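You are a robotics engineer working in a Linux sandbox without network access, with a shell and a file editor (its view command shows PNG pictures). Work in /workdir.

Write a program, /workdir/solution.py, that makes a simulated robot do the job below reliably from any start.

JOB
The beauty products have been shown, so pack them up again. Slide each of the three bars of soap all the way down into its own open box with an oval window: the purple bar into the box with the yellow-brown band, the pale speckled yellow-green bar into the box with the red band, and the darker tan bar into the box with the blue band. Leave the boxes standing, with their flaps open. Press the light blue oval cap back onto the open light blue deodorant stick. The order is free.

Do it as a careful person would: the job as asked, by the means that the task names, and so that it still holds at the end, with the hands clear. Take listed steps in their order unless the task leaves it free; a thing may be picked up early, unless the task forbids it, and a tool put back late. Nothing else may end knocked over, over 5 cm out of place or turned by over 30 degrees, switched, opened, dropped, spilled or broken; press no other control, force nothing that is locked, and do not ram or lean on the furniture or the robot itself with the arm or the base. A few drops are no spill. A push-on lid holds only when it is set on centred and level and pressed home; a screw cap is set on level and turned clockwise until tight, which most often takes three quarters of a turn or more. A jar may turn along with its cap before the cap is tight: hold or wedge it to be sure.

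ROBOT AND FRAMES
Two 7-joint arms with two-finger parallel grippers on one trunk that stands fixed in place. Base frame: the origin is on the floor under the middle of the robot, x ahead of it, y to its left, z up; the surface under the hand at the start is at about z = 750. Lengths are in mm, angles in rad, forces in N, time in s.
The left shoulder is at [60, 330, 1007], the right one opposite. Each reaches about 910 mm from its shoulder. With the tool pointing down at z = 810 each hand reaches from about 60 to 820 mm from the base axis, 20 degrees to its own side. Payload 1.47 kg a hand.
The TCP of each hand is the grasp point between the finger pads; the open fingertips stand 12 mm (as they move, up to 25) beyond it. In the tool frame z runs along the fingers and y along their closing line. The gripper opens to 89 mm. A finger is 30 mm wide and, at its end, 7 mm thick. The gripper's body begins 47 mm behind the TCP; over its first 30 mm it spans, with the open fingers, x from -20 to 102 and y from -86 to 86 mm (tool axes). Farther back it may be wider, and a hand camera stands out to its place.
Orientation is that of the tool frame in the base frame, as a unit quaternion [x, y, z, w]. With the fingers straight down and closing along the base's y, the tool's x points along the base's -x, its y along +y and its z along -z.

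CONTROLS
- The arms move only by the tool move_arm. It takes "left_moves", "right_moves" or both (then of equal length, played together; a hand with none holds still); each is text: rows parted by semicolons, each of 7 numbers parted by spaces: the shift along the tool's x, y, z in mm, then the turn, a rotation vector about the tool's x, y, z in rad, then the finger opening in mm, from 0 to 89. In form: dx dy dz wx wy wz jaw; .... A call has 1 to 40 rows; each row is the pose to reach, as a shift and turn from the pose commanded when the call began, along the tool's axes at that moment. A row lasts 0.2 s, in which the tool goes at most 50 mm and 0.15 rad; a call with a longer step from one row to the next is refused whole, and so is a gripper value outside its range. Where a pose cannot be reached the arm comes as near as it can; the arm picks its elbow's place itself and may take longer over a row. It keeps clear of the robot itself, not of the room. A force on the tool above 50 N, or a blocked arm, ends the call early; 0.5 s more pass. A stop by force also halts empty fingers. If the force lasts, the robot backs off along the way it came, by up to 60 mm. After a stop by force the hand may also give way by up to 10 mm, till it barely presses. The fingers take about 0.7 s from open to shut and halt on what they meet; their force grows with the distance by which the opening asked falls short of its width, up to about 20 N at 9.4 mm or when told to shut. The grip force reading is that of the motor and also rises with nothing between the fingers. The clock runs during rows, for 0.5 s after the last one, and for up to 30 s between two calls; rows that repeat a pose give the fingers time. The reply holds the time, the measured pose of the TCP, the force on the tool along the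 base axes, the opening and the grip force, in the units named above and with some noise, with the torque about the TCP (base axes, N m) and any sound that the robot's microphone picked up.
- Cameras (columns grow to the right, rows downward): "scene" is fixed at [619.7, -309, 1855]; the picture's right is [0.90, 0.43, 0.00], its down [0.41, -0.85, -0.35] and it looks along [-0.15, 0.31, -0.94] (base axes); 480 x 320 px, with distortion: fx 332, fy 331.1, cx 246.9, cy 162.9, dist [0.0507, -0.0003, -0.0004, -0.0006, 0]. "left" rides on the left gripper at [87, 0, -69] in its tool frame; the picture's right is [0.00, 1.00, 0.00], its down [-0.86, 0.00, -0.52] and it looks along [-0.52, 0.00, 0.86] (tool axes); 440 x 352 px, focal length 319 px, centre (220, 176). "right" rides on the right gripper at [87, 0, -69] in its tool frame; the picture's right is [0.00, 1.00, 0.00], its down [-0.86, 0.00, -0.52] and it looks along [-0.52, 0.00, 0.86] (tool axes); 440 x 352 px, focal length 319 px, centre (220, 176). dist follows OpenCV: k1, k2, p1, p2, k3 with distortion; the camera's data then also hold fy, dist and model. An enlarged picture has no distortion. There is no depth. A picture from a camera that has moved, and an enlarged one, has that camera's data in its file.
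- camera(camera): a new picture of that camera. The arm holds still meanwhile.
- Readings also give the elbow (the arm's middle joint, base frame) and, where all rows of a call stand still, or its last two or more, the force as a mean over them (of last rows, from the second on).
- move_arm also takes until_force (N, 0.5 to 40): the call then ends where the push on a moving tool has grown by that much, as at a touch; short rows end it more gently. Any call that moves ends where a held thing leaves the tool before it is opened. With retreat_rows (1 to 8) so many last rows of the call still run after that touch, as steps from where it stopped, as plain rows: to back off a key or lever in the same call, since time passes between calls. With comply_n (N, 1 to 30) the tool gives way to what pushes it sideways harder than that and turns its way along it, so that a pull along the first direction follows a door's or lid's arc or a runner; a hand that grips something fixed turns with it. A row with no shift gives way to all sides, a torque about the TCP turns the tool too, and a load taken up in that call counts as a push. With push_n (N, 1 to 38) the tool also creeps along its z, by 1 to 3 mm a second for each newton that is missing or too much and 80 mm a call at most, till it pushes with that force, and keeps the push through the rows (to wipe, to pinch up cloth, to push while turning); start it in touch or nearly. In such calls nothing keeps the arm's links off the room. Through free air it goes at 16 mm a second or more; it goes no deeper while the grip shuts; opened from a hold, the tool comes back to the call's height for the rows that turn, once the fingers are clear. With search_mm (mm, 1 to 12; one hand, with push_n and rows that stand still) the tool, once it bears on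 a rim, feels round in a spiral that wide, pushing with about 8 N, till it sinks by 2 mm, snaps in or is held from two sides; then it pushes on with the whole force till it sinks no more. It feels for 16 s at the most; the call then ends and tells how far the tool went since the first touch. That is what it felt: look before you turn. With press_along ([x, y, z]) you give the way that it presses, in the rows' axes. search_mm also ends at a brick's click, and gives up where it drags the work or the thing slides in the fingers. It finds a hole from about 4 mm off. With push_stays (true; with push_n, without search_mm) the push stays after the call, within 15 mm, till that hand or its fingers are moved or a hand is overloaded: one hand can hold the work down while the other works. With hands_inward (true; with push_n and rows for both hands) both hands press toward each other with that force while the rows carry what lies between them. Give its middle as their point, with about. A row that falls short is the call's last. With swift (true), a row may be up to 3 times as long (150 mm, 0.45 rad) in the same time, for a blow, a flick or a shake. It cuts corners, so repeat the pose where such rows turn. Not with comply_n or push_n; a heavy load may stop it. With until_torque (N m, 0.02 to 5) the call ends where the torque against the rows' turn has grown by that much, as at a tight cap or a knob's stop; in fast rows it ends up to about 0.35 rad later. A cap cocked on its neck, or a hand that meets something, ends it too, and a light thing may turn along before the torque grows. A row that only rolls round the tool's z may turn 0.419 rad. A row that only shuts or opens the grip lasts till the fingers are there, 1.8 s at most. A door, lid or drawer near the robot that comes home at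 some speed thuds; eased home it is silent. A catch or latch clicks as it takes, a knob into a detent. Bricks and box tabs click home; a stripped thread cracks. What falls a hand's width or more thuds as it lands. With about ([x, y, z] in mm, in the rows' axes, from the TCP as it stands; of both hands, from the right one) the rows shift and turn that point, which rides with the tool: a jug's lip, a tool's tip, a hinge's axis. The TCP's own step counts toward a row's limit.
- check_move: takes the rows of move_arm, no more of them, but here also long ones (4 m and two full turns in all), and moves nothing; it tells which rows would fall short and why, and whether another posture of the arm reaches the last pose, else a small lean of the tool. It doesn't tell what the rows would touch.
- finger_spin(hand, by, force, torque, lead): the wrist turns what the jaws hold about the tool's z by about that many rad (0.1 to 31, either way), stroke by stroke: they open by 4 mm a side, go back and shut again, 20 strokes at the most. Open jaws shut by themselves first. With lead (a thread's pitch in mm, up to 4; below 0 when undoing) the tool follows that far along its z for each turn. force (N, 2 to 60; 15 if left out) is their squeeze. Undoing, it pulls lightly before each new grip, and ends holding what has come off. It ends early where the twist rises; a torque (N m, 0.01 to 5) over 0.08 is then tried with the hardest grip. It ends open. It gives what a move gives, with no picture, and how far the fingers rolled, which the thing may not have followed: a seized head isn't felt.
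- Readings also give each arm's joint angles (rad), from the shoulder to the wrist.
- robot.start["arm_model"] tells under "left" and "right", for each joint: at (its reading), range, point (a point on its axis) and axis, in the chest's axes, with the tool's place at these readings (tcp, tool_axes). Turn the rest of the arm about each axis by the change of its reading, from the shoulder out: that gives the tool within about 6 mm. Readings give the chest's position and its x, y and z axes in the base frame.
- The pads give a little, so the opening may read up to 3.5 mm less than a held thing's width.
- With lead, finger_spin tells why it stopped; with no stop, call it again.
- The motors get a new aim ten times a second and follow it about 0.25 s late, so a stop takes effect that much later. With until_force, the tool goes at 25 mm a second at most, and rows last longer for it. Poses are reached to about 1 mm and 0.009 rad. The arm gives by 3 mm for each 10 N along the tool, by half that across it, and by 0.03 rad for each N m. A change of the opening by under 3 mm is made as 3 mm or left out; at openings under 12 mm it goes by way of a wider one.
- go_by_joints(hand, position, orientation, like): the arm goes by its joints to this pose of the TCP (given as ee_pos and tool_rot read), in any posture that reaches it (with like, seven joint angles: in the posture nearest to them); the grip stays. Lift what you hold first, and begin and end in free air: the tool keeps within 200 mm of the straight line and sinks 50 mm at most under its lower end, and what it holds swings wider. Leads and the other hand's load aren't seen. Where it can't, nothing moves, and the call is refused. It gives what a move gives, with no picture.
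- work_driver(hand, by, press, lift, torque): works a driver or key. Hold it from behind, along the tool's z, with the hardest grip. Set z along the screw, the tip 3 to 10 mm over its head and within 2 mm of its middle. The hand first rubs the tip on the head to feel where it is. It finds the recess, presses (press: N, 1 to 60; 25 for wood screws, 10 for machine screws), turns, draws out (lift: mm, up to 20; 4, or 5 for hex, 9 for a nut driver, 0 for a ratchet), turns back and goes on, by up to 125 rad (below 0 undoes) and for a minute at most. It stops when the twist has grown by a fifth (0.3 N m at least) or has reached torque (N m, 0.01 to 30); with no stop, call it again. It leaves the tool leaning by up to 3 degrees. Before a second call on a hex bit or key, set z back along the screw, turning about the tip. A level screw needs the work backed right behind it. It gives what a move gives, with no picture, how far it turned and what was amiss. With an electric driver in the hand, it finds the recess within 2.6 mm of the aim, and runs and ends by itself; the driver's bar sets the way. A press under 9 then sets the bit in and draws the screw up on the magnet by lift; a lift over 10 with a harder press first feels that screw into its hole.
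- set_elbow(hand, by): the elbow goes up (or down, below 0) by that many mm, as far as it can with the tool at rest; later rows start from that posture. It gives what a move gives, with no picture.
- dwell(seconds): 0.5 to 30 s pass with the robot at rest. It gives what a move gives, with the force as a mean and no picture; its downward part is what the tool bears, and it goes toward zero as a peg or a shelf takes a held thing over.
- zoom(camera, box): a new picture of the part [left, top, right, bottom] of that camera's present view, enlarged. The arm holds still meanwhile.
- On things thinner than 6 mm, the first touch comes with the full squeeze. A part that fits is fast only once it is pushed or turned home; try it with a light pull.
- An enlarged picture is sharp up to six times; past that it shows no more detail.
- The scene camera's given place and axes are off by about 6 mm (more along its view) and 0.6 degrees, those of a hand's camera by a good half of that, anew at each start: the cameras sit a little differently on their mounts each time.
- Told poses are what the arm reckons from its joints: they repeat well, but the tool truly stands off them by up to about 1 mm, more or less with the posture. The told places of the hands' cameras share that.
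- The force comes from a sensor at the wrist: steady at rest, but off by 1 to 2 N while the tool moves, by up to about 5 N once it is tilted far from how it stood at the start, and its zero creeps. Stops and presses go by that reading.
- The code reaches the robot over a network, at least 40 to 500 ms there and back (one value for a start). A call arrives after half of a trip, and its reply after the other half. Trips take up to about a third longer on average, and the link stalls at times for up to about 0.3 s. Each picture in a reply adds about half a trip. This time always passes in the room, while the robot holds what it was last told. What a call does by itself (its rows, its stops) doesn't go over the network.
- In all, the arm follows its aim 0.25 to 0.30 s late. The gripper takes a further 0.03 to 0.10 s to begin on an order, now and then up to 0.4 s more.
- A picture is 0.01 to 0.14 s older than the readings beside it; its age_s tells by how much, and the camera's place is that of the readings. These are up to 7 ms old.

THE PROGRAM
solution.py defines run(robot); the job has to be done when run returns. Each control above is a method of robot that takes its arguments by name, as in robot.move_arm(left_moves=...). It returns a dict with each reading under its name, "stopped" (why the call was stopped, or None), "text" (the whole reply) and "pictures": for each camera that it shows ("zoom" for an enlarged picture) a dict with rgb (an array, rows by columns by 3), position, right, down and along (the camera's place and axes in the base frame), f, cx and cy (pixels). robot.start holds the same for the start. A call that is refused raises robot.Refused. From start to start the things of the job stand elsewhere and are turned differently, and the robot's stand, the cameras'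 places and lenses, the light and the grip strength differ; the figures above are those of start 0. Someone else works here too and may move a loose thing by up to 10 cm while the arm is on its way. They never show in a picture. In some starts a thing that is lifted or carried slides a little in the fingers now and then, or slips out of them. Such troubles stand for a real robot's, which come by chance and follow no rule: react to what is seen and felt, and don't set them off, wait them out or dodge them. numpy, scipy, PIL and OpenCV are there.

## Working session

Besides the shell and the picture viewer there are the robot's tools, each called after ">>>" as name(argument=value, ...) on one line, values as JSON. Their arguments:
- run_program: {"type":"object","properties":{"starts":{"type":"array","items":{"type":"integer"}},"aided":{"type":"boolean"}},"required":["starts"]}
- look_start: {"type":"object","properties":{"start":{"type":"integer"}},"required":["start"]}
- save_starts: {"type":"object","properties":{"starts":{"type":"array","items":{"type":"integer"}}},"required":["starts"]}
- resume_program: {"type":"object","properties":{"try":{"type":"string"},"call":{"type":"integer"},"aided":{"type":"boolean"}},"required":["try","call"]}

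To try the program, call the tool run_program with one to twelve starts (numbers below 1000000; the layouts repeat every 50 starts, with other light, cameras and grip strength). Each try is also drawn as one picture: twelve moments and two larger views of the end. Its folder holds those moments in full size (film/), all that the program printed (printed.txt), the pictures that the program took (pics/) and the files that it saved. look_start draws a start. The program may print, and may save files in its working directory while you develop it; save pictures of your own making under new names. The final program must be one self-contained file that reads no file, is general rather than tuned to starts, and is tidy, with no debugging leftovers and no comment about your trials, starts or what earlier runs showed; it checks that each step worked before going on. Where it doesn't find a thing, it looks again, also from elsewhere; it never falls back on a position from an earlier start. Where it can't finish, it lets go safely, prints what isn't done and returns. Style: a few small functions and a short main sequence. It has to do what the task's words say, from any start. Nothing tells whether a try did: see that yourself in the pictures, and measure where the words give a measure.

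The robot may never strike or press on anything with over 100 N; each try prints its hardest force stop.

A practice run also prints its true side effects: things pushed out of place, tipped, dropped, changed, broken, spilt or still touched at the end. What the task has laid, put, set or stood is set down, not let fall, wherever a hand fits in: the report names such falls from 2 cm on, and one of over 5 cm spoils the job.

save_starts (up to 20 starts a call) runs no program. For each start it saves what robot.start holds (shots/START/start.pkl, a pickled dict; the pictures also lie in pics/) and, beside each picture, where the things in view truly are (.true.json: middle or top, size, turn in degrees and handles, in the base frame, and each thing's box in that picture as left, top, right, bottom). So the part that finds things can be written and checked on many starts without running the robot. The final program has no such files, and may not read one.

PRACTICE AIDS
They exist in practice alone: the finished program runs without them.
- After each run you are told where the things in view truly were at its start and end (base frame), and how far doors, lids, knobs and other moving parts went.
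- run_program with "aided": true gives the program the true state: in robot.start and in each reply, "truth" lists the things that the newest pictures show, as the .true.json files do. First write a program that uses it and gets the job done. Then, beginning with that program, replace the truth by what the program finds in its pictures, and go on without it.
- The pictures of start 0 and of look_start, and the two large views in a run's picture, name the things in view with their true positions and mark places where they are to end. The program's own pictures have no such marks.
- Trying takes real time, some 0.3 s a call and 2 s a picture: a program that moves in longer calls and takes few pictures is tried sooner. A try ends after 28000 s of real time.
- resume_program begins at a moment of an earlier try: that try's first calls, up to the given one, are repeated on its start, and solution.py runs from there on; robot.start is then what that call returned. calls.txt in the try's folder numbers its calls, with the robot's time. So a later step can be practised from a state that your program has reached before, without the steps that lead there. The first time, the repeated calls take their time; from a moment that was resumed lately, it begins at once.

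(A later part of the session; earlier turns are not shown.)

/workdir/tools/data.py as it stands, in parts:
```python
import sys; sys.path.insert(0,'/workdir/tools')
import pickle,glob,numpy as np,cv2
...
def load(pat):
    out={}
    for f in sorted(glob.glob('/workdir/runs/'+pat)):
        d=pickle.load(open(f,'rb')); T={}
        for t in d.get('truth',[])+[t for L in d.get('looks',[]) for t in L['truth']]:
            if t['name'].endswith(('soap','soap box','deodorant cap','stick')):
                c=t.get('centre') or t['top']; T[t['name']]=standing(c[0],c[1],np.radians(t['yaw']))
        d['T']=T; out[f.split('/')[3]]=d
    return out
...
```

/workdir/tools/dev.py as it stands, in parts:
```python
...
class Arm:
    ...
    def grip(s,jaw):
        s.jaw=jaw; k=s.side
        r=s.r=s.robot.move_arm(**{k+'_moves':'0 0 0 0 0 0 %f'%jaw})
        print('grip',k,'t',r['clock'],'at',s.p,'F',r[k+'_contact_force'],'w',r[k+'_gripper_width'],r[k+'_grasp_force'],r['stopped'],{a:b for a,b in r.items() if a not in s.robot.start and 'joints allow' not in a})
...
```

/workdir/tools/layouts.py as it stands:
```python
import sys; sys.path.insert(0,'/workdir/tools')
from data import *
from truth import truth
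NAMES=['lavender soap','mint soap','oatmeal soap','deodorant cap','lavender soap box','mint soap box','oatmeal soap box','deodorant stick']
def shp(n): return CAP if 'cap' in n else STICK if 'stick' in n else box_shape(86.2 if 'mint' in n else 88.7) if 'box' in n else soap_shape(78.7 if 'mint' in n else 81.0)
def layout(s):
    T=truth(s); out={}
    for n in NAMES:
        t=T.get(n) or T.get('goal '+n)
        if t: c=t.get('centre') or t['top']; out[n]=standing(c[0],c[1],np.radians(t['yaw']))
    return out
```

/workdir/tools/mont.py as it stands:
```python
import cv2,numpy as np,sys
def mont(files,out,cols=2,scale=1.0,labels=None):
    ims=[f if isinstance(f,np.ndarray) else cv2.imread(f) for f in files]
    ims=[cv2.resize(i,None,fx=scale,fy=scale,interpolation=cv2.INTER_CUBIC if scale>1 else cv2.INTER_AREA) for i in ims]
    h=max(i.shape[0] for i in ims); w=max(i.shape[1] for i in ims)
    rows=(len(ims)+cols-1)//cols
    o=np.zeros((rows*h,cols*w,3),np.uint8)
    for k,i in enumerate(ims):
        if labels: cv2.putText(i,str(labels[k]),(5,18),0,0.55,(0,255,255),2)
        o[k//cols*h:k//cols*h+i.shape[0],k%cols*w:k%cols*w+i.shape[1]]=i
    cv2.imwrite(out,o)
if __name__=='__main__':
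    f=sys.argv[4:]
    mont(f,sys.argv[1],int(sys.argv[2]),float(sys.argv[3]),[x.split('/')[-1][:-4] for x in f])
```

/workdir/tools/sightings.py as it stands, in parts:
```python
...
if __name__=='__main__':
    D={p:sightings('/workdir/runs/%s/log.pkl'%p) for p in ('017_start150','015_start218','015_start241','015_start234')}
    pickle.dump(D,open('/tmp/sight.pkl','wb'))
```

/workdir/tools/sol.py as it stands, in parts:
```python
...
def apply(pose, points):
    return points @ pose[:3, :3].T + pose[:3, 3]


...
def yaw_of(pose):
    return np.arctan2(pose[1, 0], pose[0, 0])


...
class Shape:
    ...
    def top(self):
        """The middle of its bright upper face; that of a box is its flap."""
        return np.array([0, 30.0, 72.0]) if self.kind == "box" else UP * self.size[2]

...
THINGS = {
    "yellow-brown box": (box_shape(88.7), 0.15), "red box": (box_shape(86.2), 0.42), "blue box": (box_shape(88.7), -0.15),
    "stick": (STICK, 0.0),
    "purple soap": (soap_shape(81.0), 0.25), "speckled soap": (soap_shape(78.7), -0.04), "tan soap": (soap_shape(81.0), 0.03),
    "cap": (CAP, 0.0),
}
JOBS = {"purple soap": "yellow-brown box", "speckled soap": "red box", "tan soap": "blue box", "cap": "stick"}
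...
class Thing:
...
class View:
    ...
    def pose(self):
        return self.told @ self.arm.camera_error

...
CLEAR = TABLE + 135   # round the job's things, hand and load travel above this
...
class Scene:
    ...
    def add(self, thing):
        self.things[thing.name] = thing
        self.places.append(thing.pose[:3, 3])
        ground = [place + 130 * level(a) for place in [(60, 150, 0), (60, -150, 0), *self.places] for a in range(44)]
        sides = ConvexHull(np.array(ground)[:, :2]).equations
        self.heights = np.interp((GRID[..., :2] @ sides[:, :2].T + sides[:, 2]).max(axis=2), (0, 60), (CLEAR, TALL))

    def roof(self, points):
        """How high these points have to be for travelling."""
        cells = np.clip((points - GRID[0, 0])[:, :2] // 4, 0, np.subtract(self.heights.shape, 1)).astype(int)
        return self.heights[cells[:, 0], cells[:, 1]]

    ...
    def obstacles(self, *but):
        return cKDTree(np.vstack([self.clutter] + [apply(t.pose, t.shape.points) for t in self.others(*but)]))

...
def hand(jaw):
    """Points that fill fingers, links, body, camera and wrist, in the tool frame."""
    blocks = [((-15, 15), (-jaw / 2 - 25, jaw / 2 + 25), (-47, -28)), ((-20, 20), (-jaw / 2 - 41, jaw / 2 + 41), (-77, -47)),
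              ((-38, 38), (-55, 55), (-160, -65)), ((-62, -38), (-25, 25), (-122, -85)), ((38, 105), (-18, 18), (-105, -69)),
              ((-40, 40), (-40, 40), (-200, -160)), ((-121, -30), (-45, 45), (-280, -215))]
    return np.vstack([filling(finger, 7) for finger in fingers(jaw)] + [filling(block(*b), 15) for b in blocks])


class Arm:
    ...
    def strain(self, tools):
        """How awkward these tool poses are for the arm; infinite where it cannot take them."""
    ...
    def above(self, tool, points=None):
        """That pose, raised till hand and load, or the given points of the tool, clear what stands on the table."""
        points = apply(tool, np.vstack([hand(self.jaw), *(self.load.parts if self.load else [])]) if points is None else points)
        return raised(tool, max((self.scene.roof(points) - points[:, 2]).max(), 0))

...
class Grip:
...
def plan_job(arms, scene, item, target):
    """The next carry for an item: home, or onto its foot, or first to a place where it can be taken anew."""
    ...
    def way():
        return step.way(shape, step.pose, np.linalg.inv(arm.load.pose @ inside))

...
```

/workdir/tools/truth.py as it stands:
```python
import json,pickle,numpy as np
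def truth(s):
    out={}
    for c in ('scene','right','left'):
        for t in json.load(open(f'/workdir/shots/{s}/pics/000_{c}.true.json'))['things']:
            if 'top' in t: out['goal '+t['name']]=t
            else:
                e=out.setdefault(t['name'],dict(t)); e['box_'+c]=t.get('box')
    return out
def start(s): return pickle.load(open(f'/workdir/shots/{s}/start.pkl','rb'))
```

View /workdir/view/m.png

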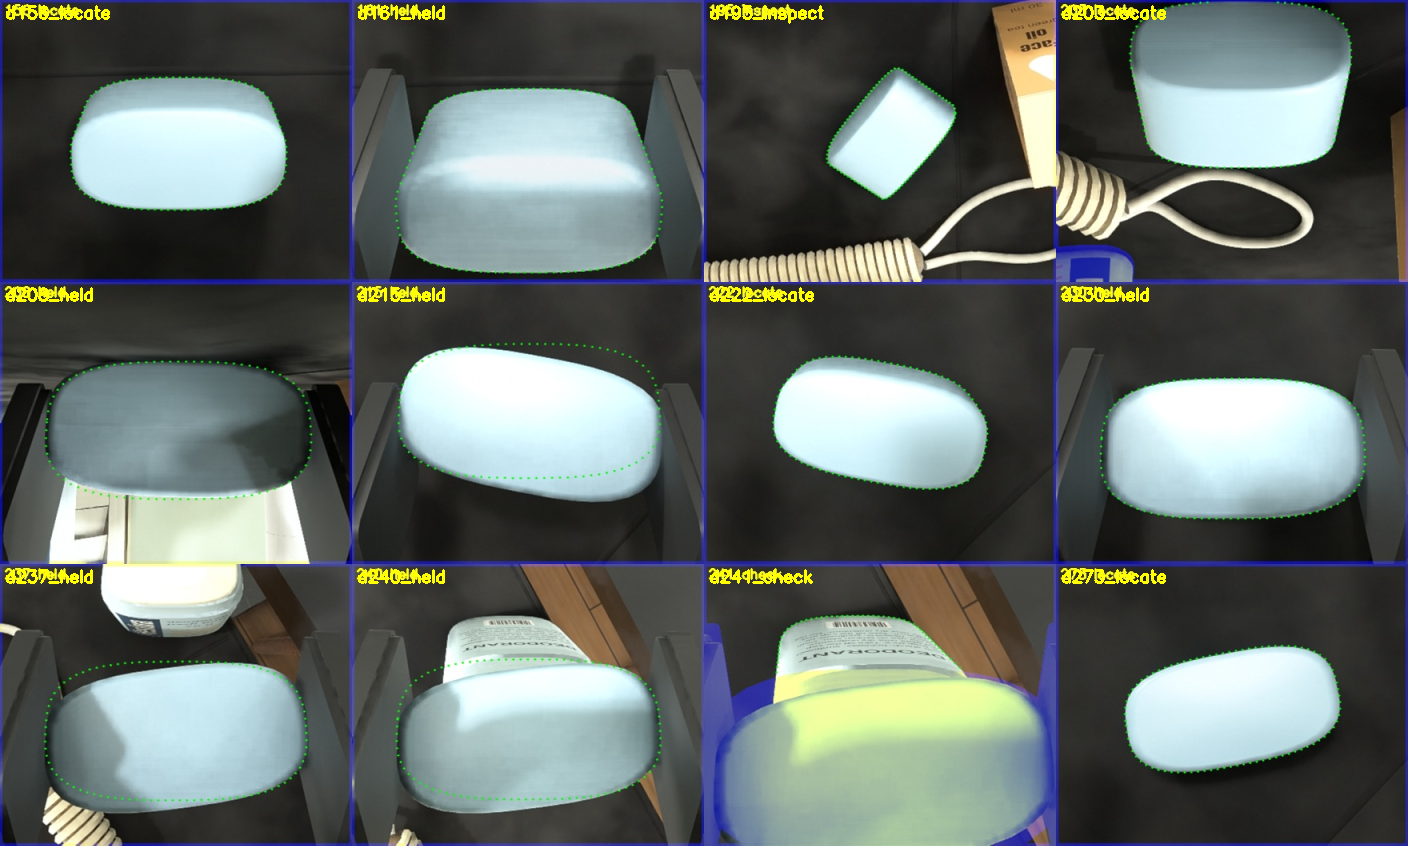

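```bash
cd /workdir && cat tools/spy.py; awk '$1>=228 && $1<=246' runs/018_start250/log.txt | cut -c1-170; cat runs/018_start250/printed.txt; python tools/summ.py 018 | cut -c1-230
```

```text
"""Dev wrapper: logs every call into log.txt / log.pkl."""
import pickle,numpy as np
class Spy:
    def __init__(s,robot):
        s.robot=robot; s.start=robot.start; s.Refused=robot.Refused; s.f=open('log.txt','w'); s.n=0; s.log=[('start',{},robot.start)]; s.truth={}
        s.note(robot.start)
    def note(s,r):
        for t in r.get('truth',[]):
            if 'centre' in t: s.truth[t['name']]=t
    def __getattr__(s,name):
        def call(**kw):
            r=getattr(s.robot,name)(**kw); s.n+=1; s.log.append((name,kw,r)); s.note(r)
            side='left' if 'left_moves' in kw else kw.get('hand','right')
            a={k:(v if 'moves' not in k else '%d rows'%(v.count(';')+1)) for k,v in kw.items() if k not in('like','position','orientation')}
            x={k:v for k,v in r.items() if k not in s.start and 'joints allow' not in k}
            b=[r.get(side+k) for k in ('_ee_pos','_contact_force','_gripper_width','_joint angles')] if name in('move_arm','go_by_joints') else ''
            print(s.n,r.get('clock'),name,a,b,r.get('stopped') or '',x or '',file=s.f,flush=True)
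            return r
        return call
    def save(s): pickle.dump(s.log,open('log.pkl','wb'))
228 None zoom {'camera': 'left', 'box': [134, 204, 306, 342]}   {'2.55 times; it has an f, cx and cy of its own': ''}
229 360.4 move_arm {'left_moves': '11 rows', 'until_force': 5.0} [[517.2, 240.9, 787.4], [-0.7, -2.3, 0.6], 78.7, [-1.97, -0.642, 2.208, 2.731, -0.194, -0.752, 0.728]]  
230 362.2 move_arm {'left_moves': '1 rows'} [[517.2, 240.9, 787.4], [-0.6, -2.2, 0.5], 56.8, [-1.97, -0.641, 2.208, 2.731, -0.194, -0.752, 0.728]]  {'left_mean force': [-
231 None zoom {'camera': 'left', 'box': [111, 177, 331, 352]}   {'2.00 times; it has an f, cx and cy of its own': ''}
232 363.9 move_arm {'left_moves': '5 rows'} [[517.6, 240.7, 830.0], [-0.6, -2.5, 0.6], 56.8, [-1.792, -0.454, 2.021, 2.773, -0.18, -0.6, 0.623]]  
233 365.2 move_arm {'left_moves': '3 rows'} [[516.9, 240.2, 921.8], [-0.5, -2.6, 0.1], 56.8, [-0.726, -0.3, 0.96, 2.789, -0.096, -0.237, 0.415]]  
234 367.8 go_by_joints {'hand': 'left'} [[485.2, 140.1, 922.2], [-0.6, -1.7, 0.8], 56.8, [0.506, -0.161, 0.017, 2.786, 0.347, -0.279, -0.236]]  
235 369.8 go_by_joints {'hand': 'left'} [[452.6, 39.4, 923.0], [-0.8, -0.3, 1.1], 56.8, [1.679, -0.204, -1.084, 2.717, -0.003, -0.251, -0.25]]  
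236 371.1 move_arm {'left_moves': '3 rows'} [[452.4, 39.1, 830.7], [-1.0, -0.4, 1.4], 56.8, [2.803, -0.433, -2.161, 2.702, 0.215, -0.6, -0.562]]  
237 None zoom {'camera': 'left', 'box': [111, 177, 331, 352]}   {'2.00 times; it has an f, cx and cy of its own': ''}
238 374.0 move_arm {'left_moves': '11 rows', 'until_force': 5.0} [[452.2, 39.7, 793.9], [-0.6, -0.6, 1.3], 56.8, [2.89, -0.609, -2.241, 2.663, 0.269, -0.717, -0.696]]  
239 376.7 move_arm {'left_moves': '16 rows', 'until_force': 4.0} [[452.2, 39.7, 786.9], [-0.7, -0.9, 1.7], 56.8, [2.908, -0.639, -2.26, 2.656, 0.267, -0.74, -0.709]] stop
240 377.8 move_arm {'left_moves': '1 rows'} [[452.3, 39.7, 787.0], [-0.7, -0.6, 1.5], 78.7, [2.899, -0.637, -2.255, 2.655, 0.265, -0.728, -0.705]]  {'left_mean force': [-
241 379.4 move_arm {'left_moves': '5 rows'} [[452.4, 39.5, 830.3], [-0.5, -0.7, 1.3], 78.7, [2.759, -0.457, -2.101, 2.697, 0.274, -0.595, -0.623]]  
242 381.1 move_arm {'left_moves': '1 rows'} [[452.5, 39.4, 830.2], [-1.0, -0.4, 1.4], 78.7, [2.759, -0.459, -2.101, 2.697, 0.274, -0.595, -0.623]]  {'left_mean force': [-
243 382.4 move_arm {'left_moves': '3 rows'} [[453.0, 40.0, 906.4], [-1.1, -0.2, 1.1], 78.7, [1.977, -0.218, -1.349, 2.717, 0.141, -0.302, -0.386]]  
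244 None zoom {'camera': 'left', 'box': [154, 212, 286, 317]}   {'3.33 times; it has an f, cx and cy of its own': ''}
245 383.7 move_arm {'left_moves': '3 rows'} [[452.8, 39.7, 837.9], [-0.6, -0.5, 1.5], 78.7, [2.742, -0.407, -2.103, 2.705, 0.211, -0.56, -0.55]]  
246 None zoom {'camera': 'left', 'box': [136, 205, 302, 339]}   {'2.63 times; it has an f, cx and cy of its own': ''}
233 the left arm did not get where it was sent
ok ok ok ok cpu 46
018_start250 t426 ferr 3.8 .55/.76/.91 -.18/.98/.91 .16/.99/.92 .02/1.0/1.0 .26/1.0/1.0 -.05/1.0/1.0  low 0.75@46 0.72@53 0.47@57 0.71@62 0.60@66 
 123 tan:rT0(0.0+0.1) e[-1.1 1. 0.4] in0 p[0.2] 
 157 pur:rT0(0.0+0.1) e[-0.1 0.8 0.6] in-0 p[-0.1] 
 186 spe:lT45(0.2+0.6) e[0.4 -0.3 -0.8] in1 p[0.3] 
 222 cap:lE45(0.5+4.2) ref@233 ref@233 !233 
 241 cap:lE45(0.9+3.8) e[0.6 0. 0.3] in0 psnap p[0.9]
018_start52 t639 ferr 395.6 -.14/.9/.83 .13/.84/.76 .56/.92/.94 -.01/1.0/1.0 .25/.98/.99 -.03/.76/.75 .28/.99/.99 /1.0  low 0.81@33 0.80@40 0.68@82 0.76@84 0.76@88 0.52@172 0.41@180 0.70@185 WRONG(speckled soap vs deodorant cap [2
 97 tan:lT0(0.0+0.1) e[1.7 1.2 -0.3] in1 locate0.48@121 p[-1.3] 
 130 spe:lT15(1.3+0.1) locate0.40@134 !135 
 214 cap:rT15(0.8+5.4) !230 
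 239 cap:rT30(0.1+4.0) held0.79@253 held0.76@256 e[-0.2 0. -0.5] in-1 psnap p[-0.] 
 270 pur:rE15(8.7+0.8) held0.76@289 e[-0.1 0.3 1.2] in0 p[-0.5] 
 338 spe:rT0(0.1+0.1) e[-2.2 0.5 0.9] in-1 p[-0.5]
018_start68 t416 ferr 2.7 -.18/.95/.87 .57/.91/.96 -.05/1.0/1.0 .25/1.0/1.0 -.0/1.0/1.0 .48/.78/.99 .15/.92/.78 -.18/.94/.86  low 0.55@54 0.76@231 0.80@235 
 95 tan:lT0(0.1+0.1) held0.72@111 e[0.6 -1.1 -0.7] in1 locate0.52@118 p[-0.3] 
 127 cap:lT30(0.5+0.4) e[0.2 0. -0.6] in1 psnap p[0.1] 
 158 spe:lT0>648,132(0.0+0.0) slid@175 
 179 spe:lT55(0.9+9.5) held0.78@189 held0.79@194 e[0.4 -0.5 -0.6] in13 !202 !202 !202 !202 
 254 pur:rT0(0.0+0.1) e[-1.8 2.4 1.4] in0 !281 !281
018_start84 t494 ferr 149.3 -.2/.97/.86 .16/.99/.86 .43/.84/.89 .04/1.0/1.0 .28/1.0/1.0 -.03/1.0/1.0  low 0.74@47 WRONG(red box vs mint soap [-149.3 109.4 5.6] dyaw 39.0 tilt 0) 
 91 pur:lT30(0.3+0.3) slid@105 e[2. 0.2 1. ] in1 p[-0.7] 
 121 tan:lE30(0.5+0.5) e[0.1 -0.9 0.5] in1 p[-0.8] 
 153 cap:lE15>456,372(0.3+0.4) !166 
 199 cap:lE-45b>792,84(7.5+0.0) held0.78@208 held0.42@215 
 219 cap:lE30(0.5+1.1) !222 
 222 cap:lE45(0.6+1.1) held0.46@237 held0.53@240 e[-0.7 -0.7 -0.5] in21 !242 held0.49@245 held0.49@248 e[-1.2 -1.3 -0.3] in20 !250 held0.50@253 held0.56@256 e[-0.6 -0.5 -0.5] in20 !258 !259 held0.39@266 
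 270 cap:lE45(1.0+1.5) !273 
 273 cap:lE30(0.9+1.6) e[-1. -1. 0.4] in-0 psnap 
 298 spe:lT62>744,132(22.0+1.4) !312 !315 !315
```

```bash
cd /workdir && python - <<'E'
import sys; sys.path.insert(0,'tools')
from truth import start
import numpy as np
m=start(0)['arm_model']['left']
for k,v in m.items(): print(k,v if k!='joints' else '')
for j in m.get('joints',[]): print(j)
E
cat runs/018_start68/printed.txt; cat runs/018_start52/printed.txt
```

```text
at [0.66253, -0.37891, -0.28274, 2.20767, -0.10716, 1.29992, -2.71399]
range [[-3.05433, 3.05433], [-2.02458, 2.05949], [-3.05433, 3.05433], [-0.05236, 3.15905], [-3.05433, 3.05433], [-1.65806, 3.10669], [-3.05433, 3.05433]]
point [[60.0, 330.0, 0.0], [60.0, 330.0, 0.0], [-25.5, 396.7, 272.2], [20.5, 379.4, 290.9], [343.0, 241.6, 273.7], [343.0, 241.6, 273.7], [412.2, 210.0, 176.8]]
axis [[0.0, 0.0, -1.0], [0.6152, 0.7884, 0.0], [0.2917, -0.2276, -0.9291], [0.3863, 0.9166, -0.1032], [-0.877, 0.3997, 0.2668], [0.4147, 0.91, -0.0001], [-0.0007, 0.0004, 1.0]]
slides [False, False, False, False, False, False, False]
tcp [412.3, 209.9, 27.0]
tool_axes [[-1.0, 0.0, -0.0007], [0.0, 1.0, -0.0004], [0.0007, -0.0004, -1.0]]
202 the red box is out of the left hand's reach
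202 the red box is out of the left hand's reach
202 the red box is out of the left hand's reach
202 the red box is out of the left hand's reach
281 not done: the purple soap is not home at the yellow-brown box
281 not done: the speckled soap is not home at the red box
ok ok ok ok cpu 52
135 the speckled soap is not where it was
230 the cap would not go to the stick in this grip
ok ok ok ok cpu 73
```

```bash
cd /workdir && sed -n '1,40p' runs/018_start84/dbg.txt | grep -v tint | cut -c1-170; python - <<'E'
import sys; sys.path.insert(0,'tools')
from layouts import *
for n,p in layout(34).items(): print(n,p[:2,3].round(),np.degrees(yaw_of(p)).round())
E
d=runs/018_start84; e=runs/018_start52; f=runs/018_start68; python tools/mont.py view/m.png 4 0.8 $d/d047_inspect.jpg $d/d051_inspect.jpg $d/d304_locate.jpg $d/d306_check.jpg $e/d084_inspect.jpg $e/d088_inspect.jpg $e/d121_locate.jpg $e/d185_inspect.jpg $f/d118_locate.jpg $f/d231_inspect.jpg $f/d19[0-9]_check.jpg $e/d033_inspect.jpg
```

```text
34 t54 cpu10 inspect l thing 4 0.95 seen 1.00 [-0.74  1.01  1.63  0.41 -0.26  0.44]  vs oatmeal soap box [-0.7 -0.4  2.3] dyaw -0.3 tilt 0
37 t58 cpu10 inspect l thing 4 0.99 seen 1.00 [ 0.97  0.61  1.76  0.33 -0.15 -0.06]  vs oatmeal soap box [-1.9 -0.3  2.4] dyaw -0.4 tilt 0
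40 t61 cpu11 inspect l thing 2 0.98 seen 1.00 [ 1.12  1.74  2.23  0.24 -0.25 -0.03]  vs lavender soap box [-2.1 -1.   2.9] dyaw 0.1 tilt 0
44 t66 cpu11 inspect l thing 2 0.99 seen 1.00 [-2.16 -1.2   0.78 -0.12  0.25  0.08]  vs lavender soap box [-3.6  0.4  1.4] dyaw 0.1 tilt 0
47 t69 cpu12 inspect l thing 3 0.74 seen 1.00 [  2.49  -4.57   6.91  -5.9   -1.17 177.04]  vs mint soap [-153.9  110.2   12.5] dyaw -48.3 tilt 0
51 t73 cpu12 inspect l thing 3 0.94 seen 1.00 [   3.     -5.75   -4.86    2.15    1.24 -176.76]  vs mint soap [-147.5  112.3    0.8] dyaw -46.0 tilt 0
52 t73 cpu12 calibrate left [ 0.77 -0.33  1.38  0.07 -0.01 -0.03]
52 t73 cpu12 calibrate left [ 0.65 -0.25  1.47  0.13 -0.03 -0.06]
52 t73 cpu12 calibrate left [ 1.59 -0.37  1.7   0.12 -0.14  0.12]
52 t73 cpu12 found blue box  vs oatmeal soap box [-1.4 -0.7  0.6] dyaw -0.5 tilt 0
52 t73 cpu12 found yellow-brown box  vs lavender soap box [-2.  -0.7  0.6] dyaw -0.0 tilt 0
52 t73 cpu12 found red box  vs mint soap [-149.3  109.4    5.6] dyaw 39.0 tilt 0
55 t80 cpu15 inspect l thing 1 1.00 seen 1.00 [-0.46  1.82  0.5   0.11 -0.98  1.18]  vs deodorant stick [-1.3  0.   1. ] dyaw -0.7 tilt 0
58 t82 cpu15 inspect l thing 1 1.00 seen 1.00 [-0.71 -0.62 -0.76 -0.33 -0.32  0.7 ]  vs deodorant stick [-1.   0.2 -0.3] dyaw 0.0 tilt 0
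59 t82 cpu15 calibrate left [ 1.79  0.32  1.78  0.21 -0.16  0.1 ]
59 t82 cpu15 found stick  vs deodorant stick [-1.6  0.4  0.5] dyaw -0.3 tilt 0
62 t89 cpu17 inspect l thing 0 1.00 seen 1.00 [ 0.82  0.38 -1.4   0.51 -0.25 -0.01]  vs oatmeal soap [-1.6 -0.1 -1.2] dyaw 0.1 tilt 0
66 t93 cpu17 inspect l thing 0 1.00 seen 1.00 [-0.95  0.93 -1.1   0.76 -0.28 -0.06]  vs oatmeal soap [-2.6 -1.  -1. ] dyaw 0.1 tilt 0
70 t98 cpu18 inspect l thing 2 1.00 seen 1.00 [-4.19  3.76 -1.18 -0.03 -0.26 -0.65]  vs lavender soap [-2.1 -0.6 -1. ] dyaw 0.1 tilt 0
74 t103 cpu18 inspect l thing 2 1.00 seen 1.00 [-0.53 -0.18  0.28 -0.3   0.18  0.02]  vs lavender soap [-1.9 -0.7  0.4] dyaw 0.1 tilt 0
78 t107 cpu18 inspect l thing 3 0.99 seen 1.00 [ -3.05  -1.98 -11.     1.28  -0.54  -0.02]  vs mint soap [  2.9  -0.2 -10.9] dyaw -0.3 tilt 0
82 t111 cpu18 inspect l thing 3 1.00 seen 1.00 [-1.34  1.36 -7.17 -1.01 -1.16  0.23]  vs mint soap [ 3.5 -3.2 -7. ] dyaw -0.0 tilt 0
lavender soap [829. 356.] 144.0
mint soap [920. 531.] 157.0
oatmeal soap [810.  82.] 81.0
lavender soap box [627. 351.] -70.0
mint soap box [773. 644.] -69.0
oatmeal soap box [575. 250.] 143.0
deodorant stick [228. 245.] 150.0
```

View /workdir/view/m.png

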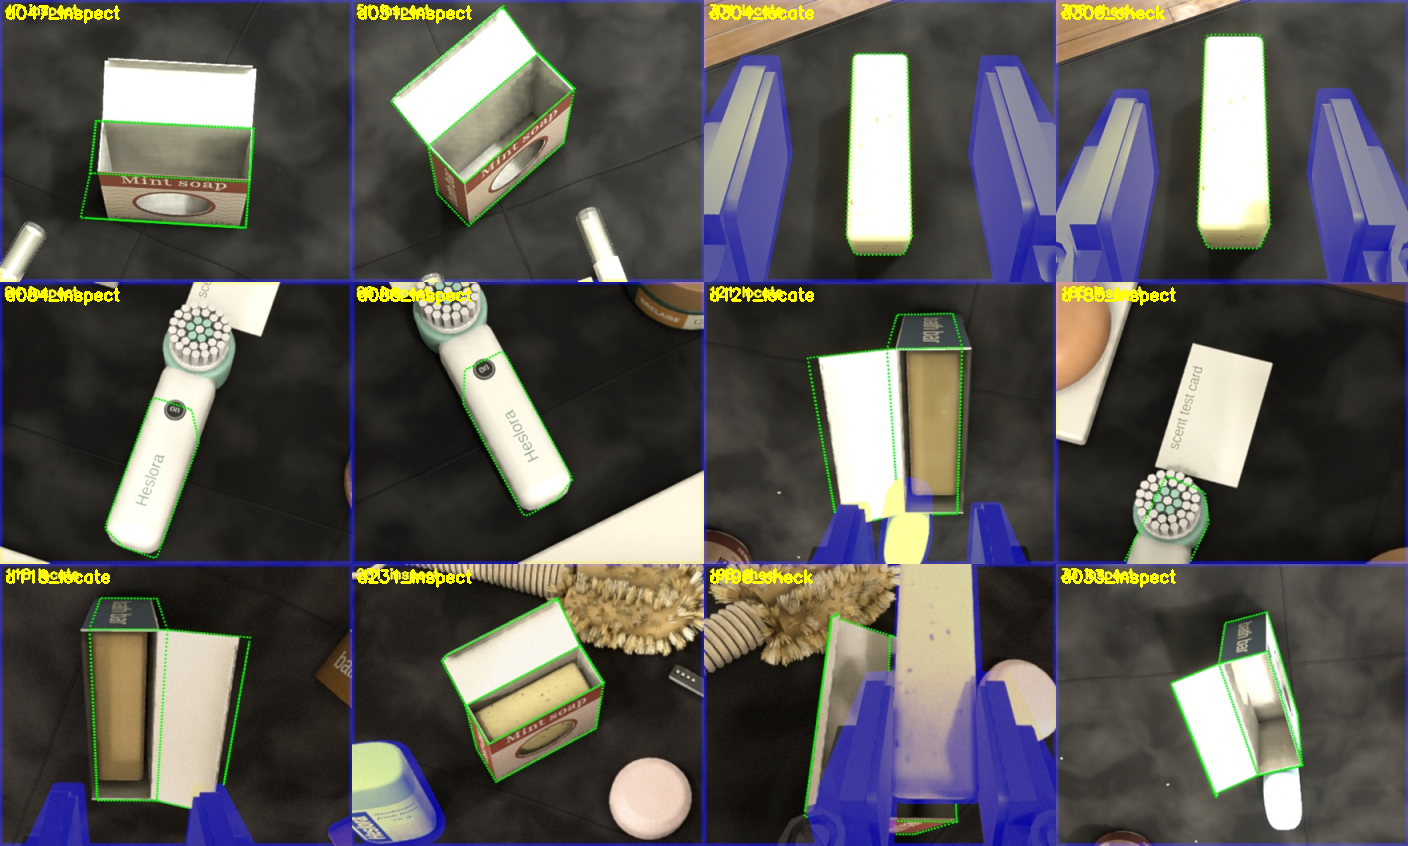

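```bash
cd /workdir && cat > tools/scn.py <<'E'
"""load(run, n): arms and scene as they were at a plan"""
import sys; sys.path.insert(0,'/workdir/tools')
import pickle
from sol import *
class R: pass
def load(run,n):
    d='/workdir/runs/'+run; r=R(); r.start=pickle.load(open(d+'/log.pkl','rb'))[0][2]
    sc=Scene(); arms=Arm(r,'left',sc),Arm(r,'right',sc); c,P=pickle.load(open(d+'/scene%03d.pkl'%n,'rb'))[:2]
    for k,p in P.items(): sc.add(Thing(k,THINGS[k][0],p))
    sc.clutter=c; return arms,sc
def topview(sc,extra=(),out='/workdir/view/top.png'):
    im=np.zeros((1000,1600,3),np.uint8); im[:]=cv2.resize(((sc.heights-CLEAR)/175*60).astype(np.uint8),(1600,1000))[...,None]*0
    def put(P,col=None):
        for x,y,z in P[np.argsort(P[:,2])]:
            cv2.circle(im,(int(800-y),int(1080-x)),2,col or (int(255-(z-750)*2),int((z-750)*2),0),-1)
    put(sc.clutter)
    for t in sc.things.values(): put(apply(t.pose,t.shape.points),(0,200,255))
    for P in extra: put(P,(0,0,255))
    cv2.imwrite(out,cv2.resize(im,None,fx=.6,fy=.6,interpolation=cv2.INTER_AREA))
E
python - <<'E'
import sys; sys.path.insert(0,'tools')
from scn import *
ims=[]
for run,n,name in (('018_start52',214,'cap'),('018_start250',222,'cap'),('018_start68',179,'speckled soap'),('018_start52',270,'purple soap')):
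    arms,sc=load(run,n); it=sc.things[name]; tg=sc.things[JOBS[name]]
    p=plan_job(arms,sc,it,tg); s=p.leave if name!='purple soap' else p.take; way=s.way(it.shape,s.pose,s.grip.tool)
    pts=np.vstack([hand(s.grip.opening), apply(np.linalg.inv(s.grip.tool), it.shape.points)])
    ob=sc.obstacles(it,tg); sw=np.vstack([apply(q,pts) for q in way]); g,i=ob.query(sw); 
    print(run,round(s.cost,1),tg.pose[:2,3].round(),'strain',s.arm.strain(np.array([s.arm.above(way[0],pts),*way])).round(1),'gap',g.min().round(1),(g<5).sum(),ob.data[i[g.argmin()]].round(),'roof',((sc.roof(sw)-sw[:,2])*(sc.roof(sw)>CLEAR)).max().round())
    topview(sc,[sw[g<10]],'view/t%d.png'%len(ims)); ims.append('view/t%d.png'%len(ims))
from mont import mont
import os; os.system('python tools/mont.py view/m.png 2 0.8 '+' '.join(ims))
E
```

```text
018_start52 5.4 [778. -91.] strain [0.  0.  0.  0.  0.6 0.5 0.5] gap 4.2 1 [746. -85. 834.] roof 0.0
018_start250 4.2 [880. 239.] strain [0.4 0.4 0.4 0.4 0.5 0.5 0.5] gap 6.2 0 [844. 224. 874.] roof 0.0
018_start68 0.5 [886. -39.] strain [0. 0. 0. 0.] gap 11.4 0 [556. -40. 874.] roof 0.0
018_start52 8.7 [713. -34.] strain [0.1 0.1 0.1 0.1] gap 0.7 7 [292. -56. 874.] roof 0.0
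```

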